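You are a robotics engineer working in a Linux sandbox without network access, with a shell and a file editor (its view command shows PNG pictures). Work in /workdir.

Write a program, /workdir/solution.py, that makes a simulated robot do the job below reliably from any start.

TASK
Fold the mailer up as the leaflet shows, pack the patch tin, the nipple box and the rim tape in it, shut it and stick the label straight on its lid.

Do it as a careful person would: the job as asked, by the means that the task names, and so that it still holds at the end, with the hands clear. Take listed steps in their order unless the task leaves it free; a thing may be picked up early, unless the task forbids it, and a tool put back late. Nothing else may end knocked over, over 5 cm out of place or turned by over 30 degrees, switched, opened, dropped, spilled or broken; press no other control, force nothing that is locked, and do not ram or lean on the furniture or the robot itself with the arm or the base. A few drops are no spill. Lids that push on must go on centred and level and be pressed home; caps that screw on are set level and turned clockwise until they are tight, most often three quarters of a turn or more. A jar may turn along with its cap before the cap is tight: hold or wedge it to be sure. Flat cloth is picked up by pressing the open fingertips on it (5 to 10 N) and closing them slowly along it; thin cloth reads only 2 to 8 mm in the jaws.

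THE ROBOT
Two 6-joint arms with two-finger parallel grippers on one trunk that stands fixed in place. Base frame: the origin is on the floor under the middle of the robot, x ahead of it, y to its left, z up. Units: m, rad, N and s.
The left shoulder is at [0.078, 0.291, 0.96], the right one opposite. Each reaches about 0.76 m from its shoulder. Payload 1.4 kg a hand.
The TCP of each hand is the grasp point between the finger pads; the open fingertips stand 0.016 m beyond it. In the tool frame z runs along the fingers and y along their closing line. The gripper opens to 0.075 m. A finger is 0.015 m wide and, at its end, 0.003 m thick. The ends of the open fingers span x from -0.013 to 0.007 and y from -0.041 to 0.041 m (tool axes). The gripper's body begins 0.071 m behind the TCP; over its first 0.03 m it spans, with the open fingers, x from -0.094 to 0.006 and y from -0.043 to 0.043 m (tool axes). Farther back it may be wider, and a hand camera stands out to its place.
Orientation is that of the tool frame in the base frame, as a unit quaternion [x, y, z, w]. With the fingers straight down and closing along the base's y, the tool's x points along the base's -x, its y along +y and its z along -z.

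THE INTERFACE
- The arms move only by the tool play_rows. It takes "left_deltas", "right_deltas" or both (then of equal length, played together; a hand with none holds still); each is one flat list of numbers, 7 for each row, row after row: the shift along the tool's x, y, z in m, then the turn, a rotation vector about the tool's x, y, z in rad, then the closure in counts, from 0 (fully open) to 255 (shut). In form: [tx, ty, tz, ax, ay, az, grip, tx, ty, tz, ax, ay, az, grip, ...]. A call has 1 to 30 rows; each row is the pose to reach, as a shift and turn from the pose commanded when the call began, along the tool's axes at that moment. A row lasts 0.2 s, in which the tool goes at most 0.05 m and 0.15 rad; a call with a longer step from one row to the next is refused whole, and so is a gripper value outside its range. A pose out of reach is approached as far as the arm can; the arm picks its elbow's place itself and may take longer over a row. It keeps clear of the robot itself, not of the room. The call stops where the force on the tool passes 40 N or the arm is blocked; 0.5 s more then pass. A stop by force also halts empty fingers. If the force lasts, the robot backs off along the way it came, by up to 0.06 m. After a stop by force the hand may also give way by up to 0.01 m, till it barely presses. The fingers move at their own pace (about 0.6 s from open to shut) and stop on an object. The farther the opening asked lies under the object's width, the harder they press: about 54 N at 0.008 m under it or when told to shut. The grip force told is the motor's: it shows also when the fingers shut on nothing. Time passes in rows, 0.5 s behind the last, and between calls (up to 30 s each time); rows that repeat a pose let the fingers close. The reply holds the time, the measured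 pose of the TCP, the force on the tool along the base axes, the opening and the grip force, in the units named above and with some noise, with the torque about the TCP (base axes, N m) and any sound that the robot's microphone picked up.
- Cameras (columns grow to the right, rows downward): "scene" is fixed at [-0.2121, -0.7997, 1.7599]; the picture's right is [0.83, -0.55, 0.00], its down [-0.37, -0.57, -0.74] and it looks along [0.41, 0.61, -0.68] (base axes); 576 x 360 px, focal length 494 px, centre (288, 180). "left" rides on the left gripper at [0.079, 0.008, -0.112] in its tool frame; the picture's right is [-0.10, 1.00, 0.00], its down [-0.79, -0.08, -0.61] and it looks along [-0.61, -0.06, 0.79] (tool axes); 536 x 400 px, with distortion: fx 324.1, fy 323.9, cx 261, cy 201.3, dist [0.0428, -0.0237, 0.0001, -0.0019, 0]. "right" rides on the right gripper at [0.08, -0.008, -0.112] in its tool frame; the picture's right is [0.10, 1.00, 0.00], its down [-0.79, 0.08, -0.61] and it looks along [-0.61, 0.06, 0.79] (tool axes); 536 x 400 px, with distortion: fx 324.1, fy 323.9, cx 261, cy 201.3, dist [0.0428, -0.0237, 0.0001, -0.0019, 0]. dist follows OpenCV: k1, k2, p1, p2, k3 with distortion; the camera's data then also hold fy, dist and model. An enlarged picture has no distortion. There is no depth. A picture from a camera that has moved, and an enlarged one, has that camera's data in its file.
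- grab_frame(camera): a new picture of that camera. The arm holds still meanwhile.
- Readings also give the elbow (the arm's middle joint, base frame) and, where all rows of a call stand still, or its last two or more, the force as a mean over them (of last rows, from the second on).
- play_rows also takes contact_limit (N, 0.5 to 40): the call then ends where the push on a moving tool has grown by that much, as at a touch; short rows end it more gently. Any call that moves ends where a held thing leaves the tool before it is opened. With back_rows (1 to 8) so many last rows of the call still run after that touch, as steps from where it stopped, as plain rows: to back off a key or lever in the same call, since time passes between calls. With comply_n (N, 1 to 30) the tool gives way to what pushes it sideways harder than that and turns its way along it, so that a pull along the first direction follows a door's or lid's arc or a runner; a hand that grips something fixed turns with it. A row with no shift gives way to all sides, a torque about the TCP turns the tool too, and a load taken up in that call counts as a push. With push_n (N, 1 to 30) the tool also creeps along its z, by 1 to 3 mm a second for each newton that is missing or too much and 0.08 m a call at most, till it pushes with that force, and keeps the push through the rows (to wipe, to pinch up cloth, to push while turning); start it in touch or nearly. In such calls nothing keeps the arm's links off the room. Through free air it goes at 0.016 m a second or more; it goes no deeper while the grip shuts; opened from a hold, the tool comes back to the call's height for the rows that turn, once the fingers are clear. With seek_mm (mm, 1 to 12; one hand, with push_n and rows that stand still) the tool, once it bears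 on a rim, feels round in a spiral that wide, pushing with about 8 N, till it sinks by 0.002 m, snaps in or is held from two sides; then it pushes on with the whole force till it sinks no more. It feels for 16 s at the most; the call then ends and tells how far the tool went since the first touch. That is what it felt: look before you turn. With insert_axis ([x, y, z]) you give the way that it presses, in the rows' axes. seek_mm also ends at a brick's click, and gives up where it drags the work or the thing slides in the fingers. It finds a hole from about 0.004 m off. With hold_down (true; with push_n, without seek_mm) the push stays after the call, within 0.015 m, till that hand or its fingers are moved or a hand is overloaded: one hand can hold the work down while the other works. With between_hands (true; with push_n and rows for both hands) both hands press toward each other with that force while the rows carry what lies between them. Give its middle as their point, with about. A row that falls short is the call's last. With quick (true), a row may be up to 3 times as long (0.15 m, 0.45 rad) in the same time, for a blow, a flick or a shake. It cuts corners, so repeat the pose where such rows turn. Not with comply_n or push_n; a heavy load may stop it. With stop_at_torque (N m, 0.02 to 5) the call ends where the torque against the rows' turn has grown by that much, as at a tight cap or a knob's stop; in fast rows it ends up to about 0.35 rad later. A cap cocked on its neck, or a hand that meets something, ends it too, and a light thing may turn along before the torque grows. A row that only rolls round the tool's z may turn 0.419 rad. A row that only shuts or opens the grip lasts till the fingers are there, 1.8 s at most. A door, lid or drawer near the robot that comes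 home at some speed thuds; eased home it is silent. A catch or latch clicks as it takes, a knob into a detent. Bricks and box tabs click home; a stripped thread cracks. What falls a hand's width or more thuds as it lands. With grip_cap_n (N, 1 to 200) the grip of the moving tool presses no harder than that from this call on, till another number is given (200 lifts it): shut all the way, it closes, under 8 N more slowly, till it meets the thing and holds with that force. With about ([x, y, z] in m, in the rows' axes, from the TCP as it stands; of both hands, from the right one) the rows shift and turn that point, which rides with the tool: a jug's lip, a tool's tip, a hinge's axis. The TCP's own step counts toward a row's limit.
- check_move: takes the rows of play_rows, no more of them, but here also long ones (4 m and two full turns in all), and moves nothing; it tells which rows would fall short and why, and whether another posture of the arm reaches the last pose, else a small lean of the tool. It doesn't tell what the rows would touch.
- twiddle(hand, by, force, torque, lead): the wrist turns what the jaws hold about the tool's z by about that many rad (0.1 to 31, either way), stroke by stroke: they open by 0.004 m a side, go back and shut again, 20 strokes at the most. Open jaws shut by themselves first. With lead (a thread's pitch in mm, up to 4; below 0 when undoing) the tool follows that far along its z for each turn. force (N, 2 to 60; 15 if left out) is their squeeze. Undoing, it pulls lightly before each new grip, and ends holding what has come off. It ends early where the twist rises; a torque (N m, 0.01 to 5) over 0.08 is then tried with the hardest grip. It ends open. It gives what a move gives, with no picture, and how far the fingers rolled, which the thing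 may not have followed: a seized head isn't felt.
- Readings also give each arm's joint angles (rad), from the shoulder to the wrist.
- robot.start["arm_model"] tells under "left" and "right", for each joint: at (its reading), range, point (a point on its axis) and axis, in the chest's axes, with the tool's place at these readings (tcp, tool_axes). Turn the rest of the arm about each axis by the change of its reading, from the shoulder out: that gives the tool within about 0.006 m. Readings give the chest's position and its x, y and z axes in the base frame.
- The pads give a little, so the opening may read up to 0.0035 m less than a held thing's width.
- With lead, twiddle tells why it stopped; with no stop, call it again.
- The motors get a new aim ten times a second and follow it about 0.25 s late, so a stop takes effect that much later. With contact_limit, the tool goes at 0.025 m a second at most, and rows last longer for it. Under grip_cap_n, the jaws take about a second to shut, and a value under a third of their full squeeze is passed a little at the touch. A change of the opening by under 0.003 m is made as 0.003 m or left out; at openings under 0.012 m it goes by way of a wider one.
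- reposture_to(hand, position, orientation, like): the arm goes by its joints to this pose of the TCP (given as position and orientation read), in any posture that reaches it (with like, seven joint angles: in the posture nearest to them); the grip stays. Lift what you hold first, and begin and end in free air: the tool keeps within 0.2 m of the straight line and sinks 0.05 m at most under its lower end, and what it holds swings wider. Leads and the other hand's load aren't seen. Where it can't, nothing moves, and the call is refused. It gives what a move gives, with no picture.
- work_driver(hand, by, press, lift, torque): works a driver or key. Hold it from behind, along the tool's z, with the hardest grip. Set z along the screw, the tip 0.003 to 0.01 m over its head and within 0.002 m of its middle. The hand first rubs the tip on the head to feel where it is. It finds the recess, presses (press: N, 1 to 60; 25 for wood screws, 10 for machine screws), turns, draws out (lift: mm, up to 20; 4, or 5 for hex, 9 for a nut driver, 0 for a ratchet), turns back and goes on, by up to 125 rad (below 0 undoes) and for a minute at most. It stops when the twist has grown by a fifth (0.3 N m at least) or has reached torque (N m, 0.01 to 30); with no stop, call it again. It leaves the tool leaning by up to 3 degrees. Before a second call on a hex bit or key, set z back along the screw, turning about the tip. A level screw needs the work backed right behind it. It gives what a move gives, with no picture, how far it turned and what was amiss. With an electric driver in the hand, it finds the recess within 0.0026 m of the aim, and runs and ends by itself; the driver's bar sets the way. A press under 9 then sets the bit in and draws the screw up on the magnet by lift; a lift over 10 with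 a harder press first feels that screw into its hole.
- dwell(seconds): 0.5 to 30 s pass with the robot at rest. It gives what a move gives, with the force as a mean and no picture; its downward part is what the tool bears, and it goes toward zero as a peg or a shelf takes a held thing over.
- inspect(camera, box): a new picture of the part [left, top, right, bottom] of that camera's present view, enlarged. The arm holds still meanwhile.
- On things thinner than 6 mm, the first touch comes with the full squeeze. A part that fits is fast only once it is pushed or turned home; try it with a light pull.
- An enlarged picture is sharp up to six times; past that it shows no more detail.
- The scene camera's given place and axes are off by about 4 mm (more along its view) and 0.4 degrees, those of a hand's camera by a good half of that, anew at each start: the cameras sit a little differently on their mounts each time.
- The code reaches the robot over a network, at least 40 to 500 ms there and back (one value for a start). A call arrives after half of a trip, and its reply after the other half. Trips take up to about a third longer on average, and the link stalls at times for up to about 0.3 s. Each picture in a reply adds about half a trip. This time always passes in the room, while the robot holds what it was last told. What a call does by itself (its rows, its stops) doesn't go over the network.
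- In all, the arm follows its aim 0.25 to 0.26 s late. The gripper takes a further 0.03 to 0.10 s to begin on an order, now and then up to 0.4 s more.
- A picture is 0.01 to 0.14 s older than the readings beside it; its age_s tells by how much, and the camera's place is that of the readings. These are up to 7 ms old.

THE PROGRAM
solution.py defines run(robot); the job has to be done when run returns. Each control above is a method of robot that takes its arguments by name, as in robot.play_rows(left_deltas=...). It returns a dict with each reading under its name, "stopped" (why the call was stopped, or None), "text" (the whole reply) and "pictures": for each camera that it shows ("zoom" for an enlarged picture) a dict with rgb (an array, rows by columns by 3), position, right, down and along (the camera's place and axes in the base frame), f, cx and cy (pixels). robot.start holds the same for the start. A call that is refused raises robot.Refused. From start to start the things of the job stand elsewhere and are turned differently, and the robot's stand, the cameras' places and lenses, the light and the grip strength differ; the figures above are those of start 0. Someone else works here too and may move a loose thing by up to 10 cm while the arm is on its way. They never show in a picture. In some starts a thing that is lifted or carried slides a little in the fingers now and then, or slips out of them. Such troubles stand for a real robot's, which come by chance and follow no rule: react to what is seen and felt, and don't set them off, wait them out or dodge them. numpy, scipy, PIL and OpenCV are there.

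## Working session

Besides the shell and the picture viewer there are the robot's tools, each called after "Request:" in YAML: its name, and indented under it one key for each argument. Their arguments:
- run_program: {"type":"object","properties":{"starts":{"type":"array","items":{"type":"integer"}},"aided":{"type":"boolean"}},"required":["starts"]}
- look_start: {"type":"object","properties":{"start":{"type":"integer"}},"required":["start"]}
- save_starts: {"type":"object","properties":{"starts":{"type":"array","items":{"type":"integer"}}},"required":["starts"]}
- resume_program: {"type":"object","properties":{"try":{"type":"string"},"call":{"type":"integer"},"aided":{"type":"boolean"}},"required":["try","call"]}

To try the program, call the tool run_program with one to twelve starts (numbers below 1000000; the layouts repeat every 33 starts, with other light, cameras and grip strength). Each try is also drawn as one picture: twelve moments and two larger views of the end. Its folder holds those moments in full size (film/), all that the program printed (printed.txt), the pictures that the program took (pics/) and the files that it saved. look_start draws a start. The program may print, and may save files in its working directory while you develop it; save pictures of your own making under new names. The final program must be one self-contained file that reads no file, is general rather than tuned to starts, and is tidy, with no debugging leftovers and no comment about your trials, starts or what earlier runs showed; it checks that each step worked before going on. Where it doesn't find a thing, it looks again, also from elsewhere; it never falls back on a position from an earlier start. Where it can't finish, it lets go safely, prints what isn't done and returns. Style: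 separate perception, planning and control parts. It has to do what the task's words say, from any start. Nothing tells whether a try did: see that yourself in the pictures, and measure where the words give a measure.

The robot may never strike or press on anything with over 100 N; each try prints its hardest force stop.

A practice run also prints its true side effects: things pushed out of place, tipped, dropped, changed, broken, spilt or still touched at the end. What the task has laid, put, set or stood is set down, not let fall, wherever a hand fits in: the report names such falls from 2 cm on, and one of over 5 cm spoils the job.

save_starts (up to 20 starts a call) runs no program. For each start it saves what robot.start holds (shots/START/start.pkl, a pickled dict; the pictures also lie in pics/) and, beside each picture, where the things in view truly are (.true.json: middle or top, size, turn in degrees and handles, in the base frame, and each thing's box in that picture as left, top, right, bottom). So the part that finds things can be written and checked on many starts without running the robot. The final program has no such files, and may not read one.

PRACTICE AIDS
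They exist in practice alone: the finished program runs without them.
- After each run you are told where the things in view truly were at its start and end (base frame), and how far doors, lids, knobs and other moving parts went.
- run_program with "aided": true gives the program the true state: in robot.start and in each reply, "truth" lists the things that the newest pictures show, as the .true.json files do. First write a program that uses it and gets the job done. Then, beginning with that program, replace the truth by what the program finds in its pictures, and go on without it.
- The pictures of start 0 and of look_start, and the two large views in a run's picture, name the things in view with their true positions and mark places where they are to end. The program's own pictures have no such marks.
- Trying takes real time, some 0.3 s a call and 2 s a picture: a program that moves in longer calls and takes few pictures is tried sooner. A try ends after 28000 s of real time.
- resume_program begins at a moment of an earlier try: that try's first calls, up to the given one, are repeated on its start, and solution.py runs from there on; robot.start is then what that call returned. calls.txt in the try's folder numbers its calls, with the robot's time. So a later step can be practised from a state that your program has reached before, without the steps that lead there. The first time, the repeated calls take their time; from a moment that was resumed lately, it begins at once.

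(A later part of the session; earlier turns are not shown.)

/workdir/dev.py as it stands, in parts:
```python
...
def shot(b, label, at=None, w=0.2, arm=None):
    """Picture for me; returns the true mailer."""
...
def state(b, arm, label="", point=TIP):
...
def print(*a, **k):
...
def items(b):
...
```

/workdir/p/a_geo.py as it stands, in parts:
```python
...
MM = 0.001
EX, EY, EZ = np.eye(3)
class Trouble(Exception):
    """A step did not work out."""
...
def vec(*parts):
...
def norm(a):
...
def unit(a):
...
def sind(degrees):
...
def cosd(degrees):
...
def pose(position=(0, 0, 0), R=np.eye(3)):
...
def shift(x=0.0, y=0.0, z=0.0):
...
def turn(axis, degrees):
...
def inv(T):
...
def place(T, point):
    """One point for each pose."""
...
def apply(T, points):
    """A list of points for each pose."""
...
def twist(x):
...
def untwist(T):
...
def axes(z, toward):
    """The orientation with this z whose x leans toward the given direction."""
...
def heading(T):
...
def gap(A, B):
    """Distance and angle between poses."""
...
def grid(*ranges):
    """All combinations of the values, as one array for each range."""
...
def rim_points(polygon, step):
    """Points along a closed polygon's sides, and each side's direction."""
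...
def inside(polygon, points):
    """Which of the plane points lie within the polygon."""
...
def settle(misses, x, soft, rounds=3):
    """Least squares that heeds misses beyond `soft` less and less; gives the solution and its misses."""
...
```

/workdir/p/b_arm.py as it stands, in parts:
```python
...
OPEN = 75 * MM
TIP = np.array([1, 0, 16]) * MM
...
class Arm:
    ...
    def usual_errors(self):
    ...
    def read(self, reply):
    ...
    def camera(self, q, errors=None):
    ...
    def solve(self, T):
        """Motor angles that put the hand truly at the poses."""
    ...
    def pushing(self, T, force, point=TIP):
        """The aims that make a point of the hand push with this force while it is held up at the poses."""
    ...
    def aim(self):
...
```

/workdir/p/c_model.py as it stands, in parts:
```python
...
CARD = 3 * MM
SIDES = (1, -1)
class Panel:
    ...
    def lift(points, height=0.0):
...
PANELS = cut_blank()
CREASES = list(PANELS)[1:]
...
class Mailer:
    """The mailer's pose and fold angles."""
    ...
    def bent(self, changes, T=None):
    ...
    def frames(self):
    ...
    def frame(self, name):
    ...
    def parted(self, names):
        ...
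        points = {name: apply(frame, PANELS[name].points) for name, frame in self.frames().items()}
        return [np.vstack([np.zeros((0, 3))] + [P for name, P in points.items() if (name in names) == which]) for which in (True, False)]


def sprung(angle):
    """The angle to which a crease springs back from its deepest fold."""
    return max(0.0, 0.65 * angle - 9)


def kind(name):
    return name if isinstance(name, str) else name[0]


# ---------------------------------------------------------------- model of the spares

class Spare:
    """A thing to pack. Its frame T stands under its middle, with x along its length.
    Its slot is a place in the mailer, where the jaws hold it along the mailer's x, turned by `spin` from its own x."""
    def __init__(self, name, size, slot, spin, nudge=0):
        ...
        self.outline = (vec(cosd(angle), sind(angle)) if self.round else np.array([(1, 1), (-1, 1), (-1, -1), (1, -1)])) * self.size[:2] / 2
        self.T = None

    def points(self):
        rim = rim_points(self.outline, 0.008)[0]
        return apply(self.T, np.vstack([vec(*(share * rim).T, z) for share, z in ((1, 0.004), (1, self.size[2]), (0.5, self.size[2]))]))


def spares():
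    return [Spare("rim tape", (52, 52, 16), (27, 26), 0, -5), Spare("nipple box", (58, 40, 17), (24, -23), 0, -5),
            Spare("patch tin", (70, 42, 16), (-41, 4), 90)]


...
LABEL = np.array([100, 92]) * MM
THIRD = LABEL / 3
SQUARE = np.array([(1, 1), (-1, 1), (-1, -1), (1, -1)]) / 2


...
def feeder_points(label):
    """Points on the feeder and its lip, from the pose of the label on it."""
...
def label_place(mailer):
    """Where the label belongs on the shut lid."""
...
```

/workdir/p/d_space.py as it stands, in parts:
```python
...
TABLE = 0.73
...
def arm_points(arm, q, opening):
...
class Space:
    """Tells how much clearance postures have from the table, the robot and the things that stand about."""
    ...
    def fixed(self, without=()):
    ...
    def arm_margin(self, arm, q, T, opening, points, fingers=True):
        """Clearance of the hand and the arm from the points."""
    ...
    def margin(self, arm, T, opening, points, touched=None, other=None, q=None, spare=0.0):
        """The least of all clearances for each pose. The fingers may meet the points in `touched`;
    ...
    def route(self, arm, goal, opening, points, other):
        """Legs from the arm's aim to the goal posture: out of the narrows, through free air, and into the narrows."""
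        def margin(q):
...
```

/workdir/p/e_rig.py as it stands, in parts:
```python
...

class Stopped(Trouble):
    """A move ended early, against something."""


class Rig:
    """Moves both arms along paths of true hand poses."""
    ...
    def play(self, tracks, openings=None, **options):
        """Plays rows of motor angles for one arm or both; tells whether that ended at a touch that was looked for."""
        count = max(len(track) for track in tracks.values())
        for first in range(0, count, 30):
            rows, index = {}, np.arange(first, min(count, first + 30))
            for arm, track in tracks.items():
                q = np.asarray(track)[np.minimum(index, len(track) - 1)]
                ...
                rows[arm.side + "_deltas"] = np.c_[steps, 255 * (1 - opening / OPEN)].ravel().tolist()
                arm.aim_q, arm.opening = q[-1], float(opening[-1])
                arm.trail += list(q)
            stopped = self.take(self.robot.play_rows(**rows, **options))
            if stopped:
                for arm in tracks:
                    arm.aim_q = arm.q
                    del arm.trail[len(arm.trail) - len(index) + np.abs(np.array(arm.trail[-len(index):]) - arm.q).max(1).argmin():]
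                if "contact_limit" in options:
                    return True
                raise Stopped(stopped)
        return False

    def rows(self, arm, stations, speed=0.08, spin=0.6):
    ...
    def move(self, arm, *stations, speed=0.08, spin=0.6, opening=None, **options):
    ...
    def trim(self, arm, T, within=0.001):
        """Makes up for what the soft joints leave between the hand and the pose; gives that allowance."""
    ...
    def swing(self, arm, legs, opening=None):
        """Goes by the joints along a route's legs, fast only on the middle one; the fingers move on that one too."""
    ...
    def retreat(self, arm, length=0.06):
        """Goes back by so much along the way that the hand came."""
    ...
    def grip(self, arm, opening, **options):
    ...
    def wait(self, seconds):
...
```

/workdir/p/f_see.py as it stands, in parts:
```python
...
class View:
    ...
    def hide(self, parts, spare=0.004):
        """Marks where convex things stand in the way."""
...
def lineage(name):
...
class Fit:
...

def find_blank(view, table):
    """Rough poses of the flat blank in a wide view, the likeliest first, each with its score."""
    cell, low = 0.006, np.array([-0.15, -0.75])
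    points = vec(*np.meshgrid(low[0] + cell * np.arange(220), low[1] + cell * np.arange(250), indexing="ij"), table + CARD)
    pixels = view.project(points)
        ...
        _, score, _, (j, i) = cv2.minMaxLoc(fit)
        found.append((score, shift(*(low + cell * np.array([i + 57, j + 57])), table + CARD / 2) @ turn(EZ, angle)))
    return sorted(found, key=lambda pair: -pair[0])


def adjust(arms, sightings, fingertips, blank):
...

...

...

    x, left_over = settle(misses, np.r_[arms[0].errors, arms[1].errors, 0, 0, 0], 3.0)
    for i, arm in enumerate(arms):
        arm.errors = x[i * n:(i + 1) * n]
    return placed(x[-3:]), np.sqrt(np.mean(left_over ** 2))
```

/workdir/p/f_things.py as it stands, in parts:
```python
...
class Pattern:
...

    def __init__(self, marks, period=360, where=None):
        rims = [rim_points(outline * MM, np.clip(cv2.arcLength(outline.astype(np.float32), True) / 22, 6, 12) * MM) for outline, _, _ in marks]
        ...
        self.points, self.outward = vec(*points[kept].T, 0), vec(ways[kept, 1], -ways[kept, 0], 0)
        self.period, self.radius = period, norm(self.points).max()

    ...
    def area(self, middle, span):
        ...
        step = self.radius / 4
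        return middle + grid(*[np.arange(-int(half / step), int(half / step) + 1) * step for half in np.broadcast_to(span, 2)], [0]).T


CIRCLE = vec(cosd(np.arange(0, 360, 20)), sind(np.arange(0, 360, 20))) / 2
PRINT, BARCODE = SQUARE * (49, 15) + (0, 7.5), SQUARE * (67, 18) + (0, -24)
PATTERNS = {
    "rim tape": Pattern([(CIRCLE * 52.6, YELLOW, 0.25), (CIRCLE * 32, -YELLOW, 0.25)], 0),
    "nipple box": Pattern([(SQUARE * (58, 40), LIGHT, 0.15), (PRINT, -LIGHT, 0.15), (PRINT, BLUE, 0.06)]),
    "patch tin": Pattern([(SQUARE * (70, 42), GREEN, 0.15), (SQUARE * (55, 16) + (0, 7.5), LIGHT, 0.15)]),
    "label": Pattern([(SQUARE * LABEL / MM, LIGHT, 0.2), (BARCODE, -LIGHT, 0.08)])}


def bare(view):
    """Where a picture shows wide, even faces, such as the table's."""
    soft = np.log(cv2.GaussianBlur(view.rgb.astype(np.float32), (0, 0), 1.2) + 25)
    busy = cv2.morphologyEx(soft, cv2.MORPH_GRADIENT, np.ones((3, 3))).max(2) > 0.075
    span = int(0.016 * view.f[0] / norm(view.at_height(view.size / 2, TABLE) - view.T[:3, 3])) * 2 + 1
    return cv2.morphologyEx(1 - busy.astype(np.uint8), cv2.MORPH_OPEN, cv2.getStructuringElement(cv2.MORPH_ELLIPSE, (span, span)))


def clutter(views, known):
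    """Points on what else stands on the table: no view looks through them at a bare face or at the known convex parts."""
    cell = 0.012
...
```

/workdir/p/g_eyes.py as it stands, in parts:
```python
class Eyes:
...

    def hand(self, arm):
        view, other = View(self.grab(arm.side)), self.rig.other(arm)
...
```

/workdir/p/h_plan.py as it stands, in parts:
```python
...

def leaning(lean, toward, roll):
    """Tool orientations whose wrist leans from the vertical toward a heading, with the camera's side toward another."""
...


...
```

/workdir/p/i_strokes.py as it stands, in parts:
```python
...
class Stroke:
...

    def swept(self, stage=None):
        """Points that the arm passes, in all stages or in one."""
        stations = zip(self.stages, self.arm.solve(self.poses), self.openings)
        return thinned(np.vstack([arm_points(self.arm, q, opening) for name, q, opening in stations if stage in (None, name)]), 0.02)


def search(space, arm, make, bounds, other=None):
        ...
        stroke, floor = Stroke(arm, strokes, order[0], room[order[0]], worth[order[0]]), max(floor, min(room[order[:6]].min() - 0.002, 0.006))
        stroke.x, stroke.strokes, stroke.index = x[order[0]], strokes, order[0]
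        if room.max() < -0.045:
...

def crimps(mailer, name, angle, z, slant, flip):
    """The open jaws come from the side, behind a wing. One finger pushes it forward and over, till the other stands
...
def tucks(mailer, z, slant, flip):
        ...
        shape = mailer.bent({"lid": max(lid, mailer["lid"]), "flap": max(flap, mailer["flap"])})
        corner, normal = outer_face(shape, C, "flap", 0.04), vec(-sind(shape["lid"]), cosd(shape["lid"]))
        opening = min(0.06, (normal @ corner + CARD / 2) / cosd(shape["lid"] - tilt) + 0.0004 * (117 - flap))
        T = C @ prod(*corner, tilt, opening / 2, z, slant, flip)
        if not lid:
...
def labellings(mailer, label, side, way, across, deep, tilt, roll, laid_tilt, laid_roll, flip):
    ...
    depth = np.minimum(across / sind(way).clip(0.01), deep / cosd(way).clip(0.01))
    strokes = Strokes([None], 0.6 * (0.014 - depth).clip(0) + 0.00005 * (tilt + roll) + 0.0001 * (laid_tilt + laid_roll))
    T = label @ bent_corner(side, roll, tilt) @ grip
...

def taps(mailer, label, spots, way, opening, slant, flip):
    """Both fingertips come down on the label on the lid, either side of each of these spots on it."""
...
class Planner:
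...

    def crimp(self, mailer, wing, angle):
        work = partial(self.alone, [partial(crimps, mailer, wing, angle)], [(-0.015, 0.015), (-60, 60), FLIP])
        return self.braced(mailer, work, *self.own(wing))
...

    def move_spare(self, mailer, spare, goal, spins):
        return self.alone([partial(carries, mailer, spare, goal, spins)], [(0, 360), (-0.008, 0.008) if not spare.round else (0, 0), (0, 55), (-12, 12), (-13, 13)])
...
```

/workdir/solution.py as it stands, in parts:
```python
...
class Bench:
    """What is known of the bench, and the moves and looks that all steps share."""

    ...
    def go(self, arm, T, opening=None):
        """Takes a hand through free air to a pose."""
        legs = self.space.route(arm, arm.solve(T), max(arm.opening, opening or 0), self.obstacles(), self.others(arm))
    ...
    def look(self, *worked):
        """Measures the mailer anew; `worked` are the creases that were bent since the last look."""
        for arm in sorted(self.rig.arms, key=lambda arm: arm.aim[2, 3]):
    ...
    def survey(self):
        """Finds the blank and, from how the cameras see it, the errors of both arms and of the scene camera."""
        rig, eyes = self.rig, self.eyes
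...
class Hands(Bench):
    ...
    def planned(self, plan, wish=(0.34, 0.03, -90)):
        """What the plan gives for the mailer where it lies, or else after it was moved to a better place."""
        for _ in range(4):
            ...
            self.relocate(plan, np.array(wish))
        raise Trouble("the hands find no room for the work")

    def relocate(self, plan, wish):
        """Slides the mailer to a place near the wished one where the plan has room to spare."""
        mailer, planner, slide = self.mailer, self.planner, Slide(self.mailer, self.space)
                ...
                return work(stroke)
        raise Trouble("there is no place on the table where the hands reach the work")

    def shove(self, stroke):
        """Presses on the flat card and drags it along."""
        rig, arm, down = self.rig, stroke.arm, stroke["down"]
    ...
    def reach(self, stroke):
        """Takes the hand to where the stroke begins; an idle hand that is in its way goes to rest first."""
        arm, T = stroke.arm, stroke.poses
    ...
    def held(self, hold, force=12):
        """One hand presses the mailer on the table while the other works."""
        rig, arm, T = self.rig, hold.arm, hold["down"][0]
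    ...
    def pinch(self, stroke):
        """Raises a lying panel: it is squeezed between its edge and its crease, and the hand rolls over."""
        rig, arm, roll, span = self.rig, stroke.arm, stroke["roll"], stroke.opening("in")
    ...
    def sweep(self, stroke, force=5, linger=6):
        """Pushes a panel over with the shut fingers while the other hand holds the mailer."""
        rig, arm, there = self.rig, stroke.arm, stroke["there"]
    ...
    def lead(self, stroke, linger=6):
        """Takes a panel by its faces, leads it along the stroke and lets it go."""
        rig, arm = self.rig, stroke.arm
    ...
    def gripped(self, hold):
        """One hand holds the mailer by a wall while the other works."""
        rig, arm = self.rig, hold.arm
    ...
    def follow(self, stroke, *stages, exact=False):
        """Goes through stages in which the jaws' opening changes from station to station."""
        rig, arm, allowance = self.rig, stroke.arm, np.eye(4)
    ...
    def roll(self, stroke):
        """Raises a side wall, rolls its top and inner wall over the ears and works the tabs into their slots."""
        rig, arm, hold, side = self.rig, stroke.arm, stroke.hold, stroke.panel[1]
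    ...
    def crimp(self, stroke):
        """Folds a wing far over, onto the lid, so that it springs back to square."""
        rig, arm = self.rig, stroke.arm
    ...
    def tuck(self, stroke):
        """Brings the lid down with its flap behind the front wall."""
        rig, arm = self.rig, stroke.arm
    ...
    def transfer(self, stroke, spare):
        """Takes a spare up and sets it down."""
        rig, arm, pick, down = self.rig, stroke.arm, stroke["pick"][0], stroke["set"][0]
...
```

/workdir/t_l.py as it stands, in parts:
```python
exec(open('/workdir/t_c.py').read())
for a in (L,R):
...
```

```bash
cd /workdir && cp -r p /tmp/p_old && cat > p/j_job.py <<'EOF'

# ---------------------------------------------------------------- the job

class Bench:
    """What is known of the bench, and the moves and looks that all steps share."""

    def __init__(self, robot):
        self.rig = Rig(robot)
        self.eyes = Eyes(self.rig)
        self.space = Space(TABLE)
        self.planner = Planner(self.space, self.rig.arms)
        self.mailer = self.label = self.holder = None
        self.firm, self.spares = {}, spares()

    def others(self, arm):
        other = self.rig.other(arm)
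        return arm_points(other, other.aim_q, other.opening)

    def obstacles(self):
        return np.vstack([self.space.fixed()] + ([self.mailer.points()] if self.mailer else []))

    def go(self, arm, T, opening=None):
        """Takes a hand through free air to a pose."""
        legs = self.space.route(arm, arm.solve(T), max(arm.opening, opening or 0), self.obstacles(), self.others(arm))
        self.rig.swing(arm, legs, opening)

    def rest(self, arm, high=False):
        """Takes a hand out of the way: high up, or to where it sees the mailer."""
        eye = self.eyes.wide.T[:3, 3]
        T = rest_pose(arm, eye, MIDDLE) if high else watch_pose(self.space, arm, eye, self.mailer)
        distance, angle = gap(arm.aim, T)
        if distance > 0.03 or angle > 0.1:
            self.go(arm, T)
        if arm.opening < 0.045:
            self.rig.grip(arm, OPEN)

    def rest_both(self, high=False):
        for arm in sorted(self.rig.arms, key=lambda arm: arm.aim[2, 3] + arm.sign * arm.aim[1, 3]):
            self.rest(arm, high)

    def track(self):
        views = [self.eyes.scene(self.mailer.points(), 0.04)] + [self.eyes.hand(arm) for arm in self.rig.arms]
        return Track(self.mailer, views, self.firm)

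    def look(self, *worked):
        """Measures the mailer anew; `worked` are the creases that were bent since the last look."""
        lost = False
        for _ in range(4):
            self.rest_both(lost)
            track, guess = self.track(), self.mailer
            mailer = track.shape(CREASES if lost else worked)
            lost = track.share(PANELS) < 0.33
            if not lost:
                self.mailer = mailer
                if gap(mailer.T, guess.T)[0] < 0.035:
                    return
        raise Trouble("the mailer is lost from sight")

    def confirm(self):
        """Makes sure that the mailer still lies where it was seen."""
        distance, angle = gap(self.track().fit.mailer.T, self.mailer.T)
        if distance > 0.012 or angle > 0.12:
            raise Trouble("the mailer has been moved")

    def seek_blank(self):
        """The flat blank as the scene camera sees it, and that view. Failing its own, a hand's view tells it where to look."""
        for arm in (None, *self.rig.arms):
            blank = Mailer(find_blank(self.eyes.hand(arm) if arm else self.eyes.scene(MIDDLE, 0.04)))
            wide = self.eyes.scene(blank.points(), 0.04)
            fit = Fit(blank, [wide], doubts(0.03, 4), (25, 16, 10, 6, 4, 3, 2, 2))
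            if fit.found.sum() > 0.4 * fit.expected.sum():
                return fit.mailer, wide
        raise Trouble("the mailer's blank is not in sight")

    def calibrate(self, blank):
        """Finds both arms' errors from how the hands see the blank in many postures; gives the blank's true pose."""
        arms, T = self.rig.arms, blank.T
        sightings, fingertips = {arm: [] for arm in arms}, {}
        for arm in arms:
            tips = []
            for viewpoint in survey_poses(self.space, arm, blank.T, self.others(arm), 7):
                self.go(arm, viewpoint, OPEN)
                view = self.eyes.hand(arm)
                seen = sight_blank(view, blank.bent({}, T), len(sightings[arm]) < 3)
                tips.append(sight_fingertips(view, arm.mount))
                fingertips[arm] = np.ma.median(np.ma.masked_invalid(tips), 0).filled(np.nan)
                if seen:
                    sightings[arm].append((view, *seen))
                    T = adjust(arms, sightings, fingertips, T)
            self.rest(arm, True)
        return T if all(len(found) > 3 for found in sightings.values()) else None

    def survey(self):
        """Finds the blank and, from how the cameras see it, the errors of both arms and of the scene camera."""
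        self.rest_both(True)
        blank, _ = self.seek_blank()
        for _ in range(3):
            before, T = blank.T, self.calibrate(blank)
            blank, wide = self.seek_blank()
            if T is not None and gap(before, blank.T)[0] < 0.004:
                self.mailer = Mailer(T)
                self.space.front = self.mailer.points()[:, 0].min()
                return self.eyes.correct_scene(wide, Fit(self.mailer, [wide], doubts(), (20, 14, 9, 6, 4, 3, 2, 2)).cameras[0])
            for arm in self.rig.arms:
                arm.errors = arm.usual_errors()
        raise Trouble("the hands' cameras do not make the blank out")

    def scout(self):
        """Looks over both sides of the table for the spares, the label and whatever else stands there."""
        views, found = [], {name: [] for name in PATTERNS}
        for arm in self.rig.arms:
            target = vec(0.44, 0.35 * arm.sign, TABLE)
            side = [self.eyes.scene(target + grid((-0.24, 0.24), (-0.27, 0.27), (0, 0.1)).T)]
            for T in scout_poses(self.space, arm, target, self.obstacles(), self.others(arm)):
                self.go(arm, T, OPEN)
                side.append(self.eyes.hand(arm))
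            self.rest(arm, True)
            for name, pattern in PATTERNS.items():
                found[name].append(pattern.find(side, pattern.area(target, (0.24, 0.3))))
            views += side
        self.scouted = views  # dev
        for name, candidates in found.items():
            T, score = max(candidates, key=lambda pair: pair[1])
            print("scout", name, T[:3, 3] * 1000, "%.0f" % heading(T), [round(float(c[1]), 2) for c in candidates])  # dev
            if score > SURE:
                self.note(name, T)
        row = [spare.T[:3, 3] for spare in self.spares.values() if spare.T is not None]
        if len(row) > 1:
            self.space.things["tray"] = tray_points(np.array(row))
        self.space.things["clutter"] = clutter(views, list(self.space.things.values()))

    def note(self, name, top):
        """Takes note of where the top of a spare or the label was seen."""
        if name == "label":
            self.label, self.space.things["feeder"] = top, feeder_points(top)
        else:
            self.spares[name].lies(top)
            self.space.things[name] = self.spares[name].points()

    def overlook(self, target, arms=None):
        """Views of a point from the scene camera and from a hand that goes above it."""
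        arm = max(arms or self.rig.arms, key=lambda arm: arm.sign * target[1])
        self.go(arm, overlook_pose(self.space, arm, target, self.obstacles(), self.others(arm)), OPEN)
        return [self.eyes.hand(arm), self.eyes.scene(target[None], 0.16)]

    def locate(self, name, last):
        """Finds a spare or the label from right above: near its last pose if there is one, else anywhere on the table."""
        pattern = PATTERNS[name]
        spots = [T[:3, 3] for T in (last, self.mailer.T) if T is not None] + list(grid((0.3, 0.5), (-0.38, -0.13, 0.13, 0.38), [TABLE]).T)
        for _ in range(len(spots) + 2):
            spot = spots.pop(0)
            views = self.overlook(vec(*spot[:2], pattern.height))
            for view in views:
                view.hide(self.mailer.raised(), 0.002)
            T, score = pattern.find(views, pattern.area(spot, 0.15))
            print("locate", name, T[:3, 3] * 1000, "%.0f %.2f" % (heading(T), score))  # dev
            if score > SURE and norm((T[:3, 3] - spot)[:2]) < 0.05:
                return self.note(name, T)
            self.rest_both()
            spots.insert(0 if score > SURE else len(spots), T[:3, 3] if score > SURE else spot)
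        raise Trouble(f"the {name} is not in sight")
EOF
cat > p/k_fold.py <<'EOF'


class Hands(Bench):
    """The ways to move and bend the card, the spares and the label."""

    def planned(self, plan, wish):
        """What the plan gives for the mailer where it lies, or else after it was moved to a better place."""
        for _ in range(4):
            stroke = plan(self.planner, self.mailer)
            if stroke:
                return stroke
            self.relocate(plan, np.array([*wish, -90]))
        raise Trouble("the hands find no room for the work")

    def relocate(self, plan, wish):
        """Slides the mailer to a place near the wished one where the plan has room to spare."""
        mailer, planner, slide = self.mailer, self.planner, Slide(self.mailer, self.space)
        how, work = (planner.carry, partial(self.lead, linger=0)) if mailer["front"] > 60 else (planner.shove, self.shove)
        model = plan(Planner(Space(TABLE), planner.arms), mailer.bent({}, slide.poses(wish)))
        places = slide.places(wish, np.vstack([np.zeros((0, 3))] + [stroke.swept() for stroke in (model, model and model.hold) if stroke]))
        for need, count in ((0.009, 25), (0.006, 60), (0.004, 120)):
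            planner.need = need
            stroke = first(plan(planner, mailer.bent({}, slide.poses(goal))) and how(mailer, slide.way(goal)) for goal in places[:count])
            planner.need = 0.004
            if stroke:
                return work(stroke)
        raise Trouble("there is no place on the table where the hands reach the work")

    def reach(self, stroke):
        """Takes the hand to where the stroke begins; an idle hand that is in its way goes to rest first."""
        arm, T = stroke.arm, stroke.poses
        if self.holder is None and self.space.arm_margin(arm, arm.solve(T), T, max(stroke.openings), self.others(arm)).min() < 0.03:
            self.rest(self.rig.other(arm))
        self.go(arm, T[0], stroke.openings[0])
        if self.holder is None:
            self.confirm()

    def let_go(self):
        """Frees the hands after a mishap. What a hand carries is first taken back and set down."""
        rig, self.holder = self.rig, None
        for arm in rig.arms:
            with contextlib.suppress(Trouble):
                if arm.load is not None and arm.width > 0.02:
                    rig.retreat(arm, np.inf)
                    rig.move(arm, shift(z=TABLE - apply(arm.at, arm.load)[:, 2].min()) @ arm.at, contact_limit=10)
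                arm.load = None
                if arm.opening < arm.width - MM:
                    rig.grip(arm, arm.width + 0.012)
                if self.space.margin(arm, arm.at, arm.opening, self.obstacles(), spare=0.05) < 0.015:
                    rig.retreat(arm)

    def shove(self, stroke):
        """Presses on the flat card and drags it along."""
        rig, arm, down = self.rig, stroke.arm, stroke["down"]
        drag = 6 * unit(np.gradient(place(down, TIP), axis=0) * [1, 1, 0]) * np.linspace(0.5, 1, len(down))[:, None]
        self.reach(stroke)
        rig.move(arm, down[0], arm.pushing(down[0], -8 * EZ), speed=0.04)
        rig.move(arm, arm.pushing(down, drag - 8 * EZ), speed=0.06, spin=0.3)
        self.mailer = stroke.shapes[-1]
        rig.move(arm, arm.at, shift(z=0.05) @ down[-1])
        self.look()

    @contextlib.contextmanager
    def held(self, hold):
        """One hand presses the mailer on the table while the other works."""
        rig, arm, T = self.rig, hold.arm, hold["down"][0]
        self.reach(hold)
        rig.move(arm, T, arm.pushing(T, -12 * EZ), speed=0.04)
        self.holder = arm
        yield
        self.holder = None
        rig.move(arm, T, hold["in"])

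    @contextlib.contextmanager
    def gripped(self, hold):
        """One hand holds the mailer by a wall while the other works."""
        rig, arm = self.rig, hold.arm
        self.reach(hold)
        rig.trim(arm, hold["in"][0], 0.002)
        rig.move(arm, hold["over"], speed=0.04)
        rig.trim(arm, hold["over"][0])
        rig.grip(arm, 0, grip_cap_n=30)
        rig.move(arm, hold["there"][0], speed=0.03, spin=0.3)
        self.holder = arm
        yield
        self.holder = None
        rig.move(arm, hold["there"][-1])
        rig.grip(arm, hold.opening("out"))
        rig.move(arm, hold["out"])

    def pinch(self, stroke):
        """Raises a lying panel: it is squeezed between its edge and its crease, and the hand rolls over."""
        rig, arm, roll, span = self.rig, stroke.arm, stroke["roll"], stroke.opening("in")
        pivot = min(span / 2 * EY, -span / 2 * EY, key=lambda side: place(roll[-1], side)[2])
        pressed = arm.pushing(roll, -11 * EZ, TIP + pivot * np.r_[0.5, np.ones(len(roll) - 1)][:, None])
        self.reach(stroke)
        rig.move(arm, shift(z=0.004) @ stroke["down"][0], speed=0.05)
        rig.trim(arm, shift(z=0.004) @ stroke["down"][0])
        rig.move(arm, arm.pushing(stroke["down"], -4 * EZ), pressed[0], speed=0.03)
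        rig.grip(arm, 0, grip_cap_n=8)
        rig.move(arm, pressed[1:], spin=0.4)
        rig.wait(2)
        rig.move(arm, roll[-1])
        rig.grip(arm, span)
        rig.move(arm, shift(z=0.04) @ arm.aim)
        self.mailer = self.mailer.bent({stroke.panel: sprung(stroke.shapes[-1][stroke.panel])})
        self.look(stroke.panel)

    def sweep(self, stroke, force, linger):
        """Pushes a panel over with the shut fingers while the other hand holds the mailer."""
        rig, arm, there = self.rig, stroke.arm, stroke["there"]
        push = np.array([shape.frame(stroke.panel)[:3, 1] for shape in stroke.shapes_in("there")])
        with self.held(stroke.hold):
            self.reach(stroke)
            rig.trim(arm, stroke["in"][0], 0.002)
            rig.move(arm, stroke["under"], there[0], speed=0.04)
            rig.move(arm, arm.pushing(there, push * force * np.linspace(0.2, 1, len(there))[:, None]), speed=0.06)
            rig.wait(linger)
            rig.move(arm, stroke["back"])
            rig.move(arm, arm.aim @ shift(z=-0.03))
        self.mailer = self.mailer.bent({stroke.panel: sprung(stroke.shapes_in("there")[-1][stroke.panel])})
        self.look(stroke.panel)

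    def lead(self, stroke, linger):
        """Takes a panel by its faces, leads it along the stroke and lets it go."""
        rig, arm = self.rig, stroke.arm
        with self.gripped(stroke.hold) if stroke.hold else contextlib.nullcontext():
            self.reach(stroke)
            rig.trim(arm, stroke["in"][0], 0.002)
            rig.move(arm, stroke["over"], speed=0.04)
            rig.move(arm, stroke["there"][0], opening=0, grip_cap_n=30, speed=0.03)
            rig.move(arm, stroke["there"], speed=0.07, spin=0.5)
            rig.trim(arm, stroke["there"][-1], 0.003)
            if linger:
                rig.wait(linger)
                rig.move(arm, stroke["back"], speed=0.1)
            rig.grip(arm, stroke.opening("open"))
            rig.move(arm, stroke["out"])
        self.mailer = stroke.shapes[-1]
        self.look(*lineage(stroke.panel))

    def follow(self, stroke, *stages, exact=False):
        """Goes through stages in which the jaws' opening changes from station to station."""
        rig, arm, allowance = self.rig, stroke.arm, np.eye(4)
        for name, T, opening in zip(stroke.stages, stroke.poses, stroke.openings):
            if name in stages:
                rows = rig.rows(arm, allowance @ T, 0.06)
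                rig.play({arm: rows}, {arm: np.linspace(arm.opening, opening, len(rows) + 1)[1:]}, grip_cap_n=25)
                if exact:
                    allowance = rig.trim(arm, T, 0.002)
                if VERBOSE: state(self, arm, name); shot(self, name, (0, 0, 90), 0.26)  # dev

    def roll(self, stroke):
        """Raises a side wall, rolls its top and inner wall over the ears and works the tabs into their slots."""
        rig, arm, hold, side = self.rig, stroke.arm, stroke.hold, stroke.panel[1]
        (upright, raised, _), home = hold["there"], stroke["home"][0]
        foot = pose(place(home, TIP), self.mailer.T[:3, :3])
        with self.gripped(hold):
            if stroke.shapes[0].T[2, 3] > self.mailer.T[2, 3] + MM:
                rig.move(hold.arm, raised, speed=0.03, spin=0.2)
            self.reach(stroke)
            rig.trim(arm, stroke["in"][0], 0.002)
            if "under" in stroke.stages:
                rig.move(arm, stroke["under"], stroke["lift"], speed=0.04)
            rig.move(hold.arm, hold.arm.pushing(upright, -5 * EZ), speed=0.03, spin=0.2)
            self.follow(stroke, "over")
            shot(self, "before")  # dev
            rig.sounds = []
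            rig.move(arm, home, speed=0.02, opening=0, grip_cap_n=50)
            for lean in (-6, 6, -9, 8, -11):
                if len(rig.sounds) < 2:
                    rig.move(arm, foot @ turn(EY, side * lean) @ inv(foot) @ home, spin=0.2)
            rig.move(arm, home, spin=0.2)
            shot(self, "home")  # dev
            rig.grip(arm, stroke.opening("out"))
            rig.move(arm, stroke["out"])
        self.mailer = stroke.shapes[-1] if rig.sounds else self.mailer.bent(rolled(side, 62, 96))
        self.look(*lineage(stroke.panel))

    def crimp(self, stroke):
        """Folds a wing far over, onto the lid, so that it springs back to square."""
        rig, arm = self.rig, stroke.arm
        with self.gripped(stroke.hold):
            self.reach(stroke)
            rig.trim(arm, stroke["in"][0], 0.002)
            self.follow(stroke, "over")
            rig.wait(3)
            rig.grip(arm, stroke.opening("out"))
            rig.move(arm, stroke["out"], speed=0.06)
        self.mailer = stroke.shapes[-1]
        self.look(stroke.panel)

    def tuck(self, stroke):
        """Brings the lid down with its flap behind the front wall."""
        rig, arm = self.rig, stroke.arm
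        self.reach(stroke)
        rig.trim(arm, stroke["in"][0], 0.002)
        self.follow(stroke, "over", "pinch", "shut", exact=True)
        rig.move(arm, arm.pushing(stroke["shut"][-1], -6 * EZ), speed=0.02)
        rig.wait(3)
        rig.move(arm, stroke["shut"][-1], stroke["out"])
        self.mailer = stroke.shapes[-1]
        self.look("lid", "flap")

    def still_there(self, name, top, arm):
        """Makes sure that a spare or the label lies where it was seen, now that the hand has come."""
        pattern, spot = PATTERNS[name], top[:3, 3]
        found = [pattern.find([view], pattern.area(spot, 0.01)) for view in (self.eyes.hand(arm), self.eyes.scene(spot[None], 0.12))]
        print("still", name, [((T[:2, 3] - spot[:2]) * 1000, round(float(score), 2)) for T, score in found])  # dev
        if not any(score > 0.6 * SURE and norm(T[:3, 3] - spot) < 0.012 for T, score in found):
            raise Trouble(f"the {name} has been moved")

    def transfer(self, stroke, spare):
        """Takes a spare up and sets it down."""
        rig, arm, pick, down = self.rig, stroke.arm, stroke["pick"][0], stroke["set"][0]
        self.reach(stroke)
        rig.trim(arm, stroke["in"][0], 0.002)
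        shot(self, "in", arm=arm)  # dev
        self.still_there(spare.name, spare.top, arm)
        rig.move(arm, shift(z=0.004) @ pick, speed=0.04)
        rig.trim(arm, pick)
        rig.grip(arm, 0, grip_cap_n=14)
        state(self, arm, "picked")  # dev
        rig.move(arm, stroke["lift"])
        self.check_grip(arm, spare)
        arm.load = apply(inv(pick), spare.points())
        self.space.things.pop(spare.name)
        self.go(arm, stroke["above"][0])
        rig.move(arm, stroke["down"][0])
        allowance = rig.trim(arm, stroke["down"][0])
        self.check_grip(arm, spare)
        rig.move(arm, allowance @ stroke["down"][1:], speed=0.05)
        allowance = rig.trim(arm, shift(z=0.004) @ down)
        rig.move(arm, allowance @ shift(z=-0.001) @ down, speed=0.02)
        state(self, arm, "set"); shot(self, "set")  # dev
        rig.grip(arm, arm.width + 0.009)
        arm.load, spare.T = None, down @ inv(pick) @ spare.T
        rig.move(arm, allowance @ stroke["out"], speed=0.06)

    @staticmethod
    def check_grip(arm, spare):
        if arm.width < spare.size[1] - 0.012:
            raise Trouble(f"the {spare.name} is not in the jaws")

    def peel(self, stroke):
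        """Takes the label by a corner and peels it off the feeder; gives the allowance for the arm's sag."""
        rig, arm = self.rig, stroke.arm
        self.reach(stroke)
        rig.trim(arm, stroke["in"][0])
        self.still_there("label", self.label, arm)
        rig.move(arm, stroke["take"][0], speed=0.03)
        allowance = rig.trim(arm, stroke["take"][0])
        rig.grip(arm, 0, grip_cap_n=30)
        rig.wait(1)
        rig.move(arm, allowance @ stroke["peel"], speed=0.02, spin=0.2)
        lshot(self, "peeled", place(arm.at, TIP), w=0.13); lshot(self, "peeled", None, arm)  # dev

    def lay(self, stroke):
        """Lays the held label on the lid, again and again till the other hand sees it in its place; gives its pose."""
        rig, arm, goal = self.rig, stroke.arm, label_place(self.mailer)
        pattern = label_pattern(goal[2, 3], stroke.side)
        self.holder, arm.load = arm, apply(inv(stroke["lay"][-1]) @ goal, vec(*rim_points(SQUARE * LABEL, 0.02)[0].T, 0))
        self.go(arm, stroke["above"][0])
        arm.load, amends = None, np.eye(4)
        for tries_left in (3, 2, 1, 0):
            for T in amends @ np.concatenate([stroke["above"], stroke["lay"]]):
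                rig.move(arm, T, speed=0.025, spin=0.2)
                rig.trim(arm, T)
            views = self.overlook(goal[:3, 3], [rig.other(arm)])
            seen, score = pattern.find(views[:1], pattern.area(goal[:3, 3], 0.04))
            lshot(self, "laid", goal[:3, 3], w=0.11); keepview(views[0], "laid"); print("laid", untwist(inv(goal) @ seen) * [1e3, 1e3, 1e3, 0, 0, 57.3], "%.2f" % score)  # dev
            if score < 0.6 * SURE:
                raise Trouble("the label is not in the hand")
            miss = untwist(inv(goal) @ seen)
            if not tries_left or (np.abs(miss[[0, 1, 5]]) < [0.007, 0.003, 0.035]).all():
                return seen
            rig.move(arm, amends @ stroke["lay"][::-1], amends @ stroke["above"][::-1], speed=0.025, spin=0.2)
            amends = goal @ inv(seen) @ amends

    @contextlib.contextmanager
    def pressed(self, arm, above, down):
        """The fingertips press on the label meanwhile."""
        self.rig.move(arm, above)
        allowance = self.rig.trim(arm, above, 0.002)
        self.rig.move(arm, allowance @ down, allowance @ arm.pushing(down, -6 * EZ), speed=0.035)
        yield
        self.rig.move(arm, allowance @ down, allowance @ above)

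    def release(self, stroke):
        """The other hand presses the laid label's far side on, and the hand that holds it slides off."""
        rig, arm, hold = self.rig, stroke.arm, stroke.hold
        self.reach(hold)
        with self.pressed(hold.arm, hold["in"][0], hold["down"][0]):
            rig.grip(arm, stroke.opening("open"))
            rig.move(arm, arm.aim @ shift(z=-0.045), speed=0.02)
            lshot(self, "released", label_place(self.mailer)[:3, 3], w=0.11)  # dev
        self.holder = None
        self.rest_both()

    def tap(self, stroke):
        self.reach(stroke)
        for above, down in zip(stroke["in"], stroke["down"]):
            with self.pressed(stroke.arm, above, down):
                self.rig.wait(0.5)
EOF
cat > p/l_steps.py <<'EOF'


class Job(Hands):
    """The steps of the leaflet. Each is repeated until the cameras show that it is done."""

    def until(self, failure, done, work, tries=4):
        cause = ""
        for _ in range(tries):
            if done():
                return
            try:
                work()
            except Trouble as trouble:
                print("TROUBLE", trouble)  # dev
                cause = f" ({trouble})"
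                self.let_go()
                self.look()
        if not done():
            raise Trouble(failure + cause)

    def raise_front(self):
        wish = 0.38, 0.02
        self.until("the front wall does not come off the table", lambda: self.mailer["front"] > 13,
                   lambda: self.pinch(self.planned(Planner.front_start, wish)))
        self.until("the front wall does not stay up", lambda: self.mailer["front"] > 70,
                   lambda: self.sweep(self.planned(Planner.front_sweep, wish), 5, 6))

    def raise_back(self):
        wish = 0.33, 0.03

        def ear():
            return max(BACK_EARS, key=lambda name: self.mailer[name])

        self.until("no back ear comes off the table", lambda: self.mailer[ear()] > 13 or self.mailer["back"] > 20,
                   lambda: self.pinch(self.planned(Planner.back_start, wish)))
        self.until("the back wall does not rise", lambda: self.mailer["back"] > 36,
                   lambda: self.lead(self.planned(partial(Planner.back_lift, ear=ear()), wish), 6), 5)
        self.until("the back wall does not stay up", lambda: self.mailer["back"] > 70,
                   lambda: self.lead(self.planned(partial(Planner.back_fold, ear=ear()), wish), 6))

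    def turn_ears_in(self):
        for ear in BACK_EARS + FRONT_EARS:
            self.until("an ear does not stay in", lambda: self.mailer[ear] > 62,
                       lambda: self.sweep(self.planned(partial(Planner.ear_sweep, ear=ear), (0.37, 0.02)), 1, 2))

    def roll_sides(self):
        for side in SIDES:
            self.until("a side wall does not click home", lambda: self.mailer["inner", side] > 80 and self.mailer["outer", side] > 80,
                       lambda: self.roll(self.planned(partial(Planner.roll, side=side), (0.38, 0.02 * side))))
            self.firm |= finished(side)
        self.firm |= {"front": 89, "back": 90}
        self.mailer = self.mailer.bent(self.firm)

    def pack(self):
        for spare in self.spares.values():
            self.until(f"the {spare.name} is not in the mailer", partial(self.packed, spare), partial(self.fetch, spare), 5)
            self.space.things.pop(spare.name)

    def packed(self, spare):
        """Looks for the spare; tells whether it lies in the mailer, clear of where the wings and the flap will be."""
        self.locate(spare.name, spare.T)
        items(self)  # dev
        return inside(PACKING_ROOM, apply(inv(self.mailer.T), spare.points())[:, :2]).all()

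    def fetch(self, spare):
        """Puts a spare in its slot. One that lies askew for that is turned, and one in the mailer's way is taken aside."""
        if self.planner.pack(self.mailer.bent({}, shift(0.36, -0.03, self.mailer.T[2, 3]) @ turn(EZ, -90)), spare, True):
            self.transfer(self.planned(partial(Planner.pack, spare=spare), (0.36, -0.03)), spare)
        else:
            self.transfer(self.planned(partial(Planner.turn_spare, spare=spare), (0.36, -0.03)), spare)
        self.look()

    def crease_lid(self):
        wish = 0.385, -0.11
        for side in SIDES:
            wing = "wing", side
            self.until("a wing does not fold", lambda: self.mailer[wing] > 30,
                       lambda: self.lead(self.planned(partial(Planner.wing_fold, wing=wing), wish), 1))
            self.until("a wing does not stay folded", lambda: self.mailer[wing] > 78,
                       lambda: self.crimp(self.planned(partial(Planner.crimp, wing=wing), wish)))
        self.until("the flap does not fold", lambda: self.mailer["flap"] > 42, lambda: self.lead(self.planned(Planner.flap_fold, wish), 3))

    def shut(self):
        """Shuts the lid at a place where the label can then be put on."""
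        self.locate("label", self.label)
        self.rest_both()
        self.until("the lid does not stay shut", lambda: self.mailer["lid"] > 76,
                   lambda: self.tuck(self.planned(partial(Planner.last_tuck, label=self.label), (0.38, 0.02))))
        self.firm |= SHUT
        self.mailer = self.mailer.bent(self.firm)

    def stick_label(self):
        def take():
            self.locate("label", self.label)
            self.rest_both()
            stroke = self.planner.labelling(self.mailer, self.label)
            if not stroke:
                raise Trouble("the hands find no way to take the label")
            self.peel(stroke)
            laid.append(self.lay(stroke))
            self.release(stroke)

        laid = []
        self.until("the label does not get onto the lid", lambda: laid, take, 3)
        self.tap(self.planner.rubbing(self.mailer, laid[0]))
        self.look()
        goal = label_place(self.mailer)
        pattern = label_pattern(goal[2, 3])
        seen, score = pattern.find(self.overlook(goal[:3, 3]), pattern.area(goal[:3, 3], 0.03))
        lshot(self, "end", goal[:3, 3]); print("label", untwist(inv(goal) @ seen) * [1e3, 1e3, 1e3, 0, 0, 57.3], "%.2f" % score)  # dev
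        if score < SURE or gap(seen, goal)[0] > 0.015 or gap(seen, goal)[1] > 0.1:
            raise Trouble("the label does not sit straight on the lid")
EOF
python3 - <<'EOF'
def sub(path, a, b, n=1):
    s=open(path).read(); assert a in s, (path, a[:50]); open(path,'w').write(s.replace(a,b) if n==0 else s.replace(a,b,n))
import os; os.chdir('/workdir')
# models
sub('p/c_model.py','''        return [np.vstack([np.zeros((0, 3))] + [P for name, P in points.items() if (name in names) == which]) for which in (True, False)]
''','''        return [np.vstack([np.zeros((0, 3))] + [P for name, P in points.items() if (name in names) == which]) for which in (True, False)]

    def raised(self):
        """The corners of each panel but the base."""
        return [apply(frame, Panel.lift(PANELS[name].shape)) for name, frame in self.frames().items() if name != "base"]


def finished(side):
    """The angles of a side whose tabs are in their slots."""
    return {("front ear", side): 90, ("back ear", side): 90, ("outer", side): 90, ("top", side): 80, ("inner", side): 100}


SHUT = {"lid": 90, "flap": 90, ("wing", 1): 90, ("wing", -1): 90}
SQUARE = np.array([(1, 1), (-1, 1), (-1, -1), (1, -1)]) / 2
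PACKING_ROOM = np.array([(72, 58), (-72, 58), (-72, -49), (72, -49)]) * MM
''')
sub('p/c_model.py','''THIRD = LABEL / 3
SQUARE = np.array([(1, 1), (-1, 1), (-1, -1), (1, -1)]) / 2
''','''THIRD = LABEL / 3
''')
sub('p/c_model.py','''        self.T = None

    def points''','''        self.T = None

    @property
    def top(self):
        return self.T @ shift(z=self.size[2])

    def lies(self, top):
        self.T = top @ shift(z=-self.size[2])

    def points''')
sub('p/c_model.py','''    return [Spare("rim tape", (52, 52, 16), (27, 26), 0, -5), Spare("nipple box", (58, 40, 17), (24, -23), 0, -5),
            Spare("patch tin", (70, 42, 16), (-41, 4), 90)]
''','''    things = [Spare("rim tape", (52, 52, 16), (27, 26), 0, -5), Spare("nipple box", (58, 40, 17), (24, -23), 0, -5),
              Spare("patch tin", (70, 42, 16), (-41, 4), 90)]
    return {spare.name: spare for spare in things}


def tray_points(row):
    """Points on the rim of the tray, from where the spares lie on it."""
    along = np.linalg.svd(row - row.mean(0))[2][0]
    return apply(pose(row.mean(0), axes(EZ, along)), vec(*rim_points(SQUARE * (0.24, 0.12), 0.01)[0].T, 0.008))
''')
# patterns
sub('p/f_things.py','def __init__(self, marks, period=360, where=None):','def __init__(self, height, marks, period=360, where=None):')
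sub('p/f_things.py','self.period, self.radius = period, norm(self.points).max()','self.height, self.period, self.radius = height, period, norm(self.points).max()')
sub('p/f_things.py','return middle + grid(','return vec(*middle[:2], self.height) + grid(')
s=open('p/f_things.py').read()
i=s.index('PRINT, BARCODE'); j=s.index('def bare')
s=s[:i]+'''PRINT, BARCODE = SQUARE * (49, 15) + (0, 7.5), SQUARE * (67, 18) + (0, -24)
SURE = 0.4


def label_pattern(height, raised=0):
    """The label at this height; without its front row and one side, if that side's corner is raised."""
    flat = (lambda P: (raised * P[:, 0] < THIRD[0] / 2) & (P[:, 1] > -THIRD[1] / 2 - 0.003)) if raised else None
    return Pattern(height, [(SQUARE * LABEL / MM, LIGHT, 0.2), (BARCODE, -LIGHT, 0.08)][:1 if raised else 2], where=flat)


PATTERNS = {
    "rim tape": Pattern(TABLE + 0.02, [(CIRCLE * 52.6, YELLOW, 0.25), (CIRCLE * 32, -YELLOW, 0.25)], 0),
    "nipple box": Pattern(TABLE + 0.021, [(SQUARE * (58, 40), LIGHT, 0.15), (PRINT, -LIGHT, 0.15), (PRINT, BLUE, 0.06)]),
    "patch tin": Pattern(TABLE + 0.02, [(SQUARE * (70, 42), GREEN, 0.15), (SQUARE * (55, 16) + (0, 7.5), LIGHT, 0.15)]),
    "label": label_pattern(TABLE + 0.075)}


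'''+s[j:]
open('p/f_things.py','w').write(s)
sub('p/f_see.py','''def find_blank(view, table):
    """Rough poses of the flat blank in a wide view, the likeliest first, each with its score."""''','''def find_blank(view):
    """The rough pose of the flat blank in a wide view."""''')
sub('p/f_see.py','indexing="ij"), table + CARD)','indexing="ij"), TABLE + CARD)')
sub('p/f_see.py','''table + CARD / 2) @ turn(EZ, angle)))
    return sorted(found, key=lambda pair: -pair[0])''','''TABLE + CARD / 2) @ turn(EZ, angle)))
    return max(found, key=lambda pair: pair[0])[1]''')
sub('p/f_see.py','x, left_over = settle(','x, left_over = settle(')
sub('p/f_see.py','    return placed(x[-3:]), np.sqrt(np.mean(left_over ** 2))','    MISFIT[0] = np.sqrt(np.mean(left_over ** 2))  # dev\n    return placed(x[-3:])')
sub('p/g_eyes.py','''    def hand(self, arm):''','''    def correct_scene(self, view, error):
        """Takes note of by how much the scene camera was off in this view."""
        self.scene_error = view.T @ twist(error) @ inv(view.T) @ self.scene_error
        self.scene_doubt = np.full(6, 0.0003)

    def hand(self, arm):''')
sub('p/h_plan.py','''def leaning(''','''MIDDLE = grid(np.linspace(0.22, 0.72, 9), np.linspace(-0.3, 0.35, 11), [TABLE]).T


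def leaning(''')
# rig: aims are taken over only once the call has been accepted
sub('p/e_rig.py','''            rows, index = {}, np.arange(first, min(count, first + 30))
''','''            rows, played, index = {}, {}, np.arange(first, min(count, first + 30))
''')
sub('p/e_rig.py','''                arm.aim_q, arm.opening = q[-1], float(opening[-1])
                arm.trail += list(q)
            stopped = self.take(self.robot.play_rows(**rows, **options))
            if stopped:
                for arm in tracks:
                    arm.aim_q = arm.q
                    del arm.trail[len(arm.trail) - len(index) + np.abs(np.array(arm.trail[-len(index):]) - arm.q).max(1).argmin():]
                if "contact_limit" in options:
                    return True
                raise Stopped(stopped)
        return False
''','''                played[arm] = q, float(opening[-1])
            stopped = self.take(self.robot.play_rows(**rows, **options))
            for arm, (q, opening) in played.items():
                arm.aim_q, arm.opening = arm.q if stopped else q[-1], opening
                arm.trail += list(q[:np.abs(q - arm.q).max(1).argmin()] if stopped else q)
            if stopped and "contact_limit" in options:
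                return
            if stopped:
                raise Trouble(stopped)
''')
sub('p/e_rig.py','''class Stopped(Trouble):
    """A move ended early, against something."""


''','')
sub('p/e_rig.py','''"""Plays rows of motor angles for one arm or both; tells whether that ended at a touch that was looked for."""''','''"""Plays rows of motor angles for one arm or both."""''')
# strokes
sub('p/i_strokes.py','''    def swept(self, stage=None):
        """Points that the arm passes, in all stages or in one."""''','''    def swept(self, *stages):
        """Points that the arm passes, in these stages or in all."""''')
sub('p/i_strokes.py','if stage in (None, name)]), 0.02)','if name in (stages or [name])]), 0.02)')
sub('p/i_strokes.py','stroke.x, stroke.strokes, stroke.index = x[order[0]], strokes, order[0]','stroke.x, stroke.strokes, stroke.index = x[order[0]], strokes, order[0]  # dev')
sub('p/i_strokes.py','def crimps(mailer, name, angle, z, slant, flip):','def crimps(mailer, name, z, slant, flip, angle=160):')
sub('p/i_strokes.py','''    def crimp(self, mailer, wing, angle):
        work = partial(self.alone, [partial(crimps, mailer, wing, angle)]''','''    def crimp(self, mailer, wing):
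        work = partial(self.alone, [partial(crimps, mailer, wing)]''')
sub('p/i_strokes.py','''        corner, normal = outer_face(shape, C, "flap", 0.04), vec(-sind(shape["lid"]), cosd(shape["lid"]))
''','''        corner, normal = outer_face(shape, C, "flap", 0.04), vec(-sind(shape["lid"]), cosd(shape["lid"]))
        tilt += max(0, shape["lid"] - max(lid, 30))
''')
sub('p/i_strokes.py','0.00005 * (tilt + roll) + 0.0001 * (laid_tilt + laid_roll))','0.00005 * (tilt + roll + laid_roll) + 0.00015 * laid_tilt)')
s=open('p/i_strokes.py').read()
i=s.index('    def move_spare')
s=s[:i]+'''    def last_tuck(self, mailer, label):
        """The tuck, if the label can be put on after it."""
        stroke = self.tuck(mailer)
        return stroke and self.labelling(mailer.bent(SHUT), label) and stroke

    def without(self, *names):
        """A planner that does not mind these things."""
        space = Space(self.space.table)
        space.things = {name: points for name, points in self.space.things.items() if name not in names}
        planner = Planner(space, self.arms)
        planner.need = self.need
        return planner

    def move_spare(self, mailer, spare, goal, spins):
        bounds = [(0, 360), (0, 0) if spare.round else (-0.008, 0.008), (0, 55), (-12, 12), (-13, 13)]
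        return self.without(spare.name).alone([partial(carries, mailer, spare, goal, spins)], bounds)

    def pack(self, mailer, spare):
        """The lid gives way easily, so the hand may graze it."""
        return self.move_spare(mailer.bent({"lid": mailer["lid"] - 7}), spare, mailer.T @ spare.slot, (spare.spin, spare.spin + 180))

    def labelling(self, mailer, label):
        """Taking and laying the label; its hold is the other hand's press on the laid label's far side."""
        bounds = [(0, 90), (0.011, 0.02), (0.006, 0.016), (0, 50), (0, 40), (0, 55), (0, 40), FLIP]
        for side in (-1, 1):
            stroke = self.alone([partial(labellings, mailer, label, side)], bounds)
            if stroke:
                make = partial(taps, mailer, label_place(mailer), [(-side * THIRD[0], 0)], 0.012)
                helper = [arm for arm in self.arms if arm is not stroke.arm]
                stroke.side, stroke.hold = side, self.alone([make], [(50, 130), (-50, 50), FLIP], helper, stroke.swept("open", "out"))
                if stroke.hold:
                    return stroke
        return None

    def rubbing(self, mailer, label):
        """Taps all over the laid label, from its middle row outward."""
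        spots = grid(np.array([0, 1, -1]) * THIRD[1], np.array(SIDES) * THIRD[0] / 2).T[:, ::-1]
        return self.alone([partial(taps, mailer, label, spots, 0.03)], [(0, 0), (-50, 50), FLIP])
'''
s=s.replace('def taps(mailer, label, spots, way, opening, slant, flip):','def taps(mailer, label, spots, opening, way, slant, flip):')
open('p/i_strokes.py','w').write(s)
EOF
sed -i 's/, spare, True):/, spare):/' p/l_steps.py; grep -n "Stopped\|self.middle\|\.misfit" p/*.py
```

```text
(no output)
```

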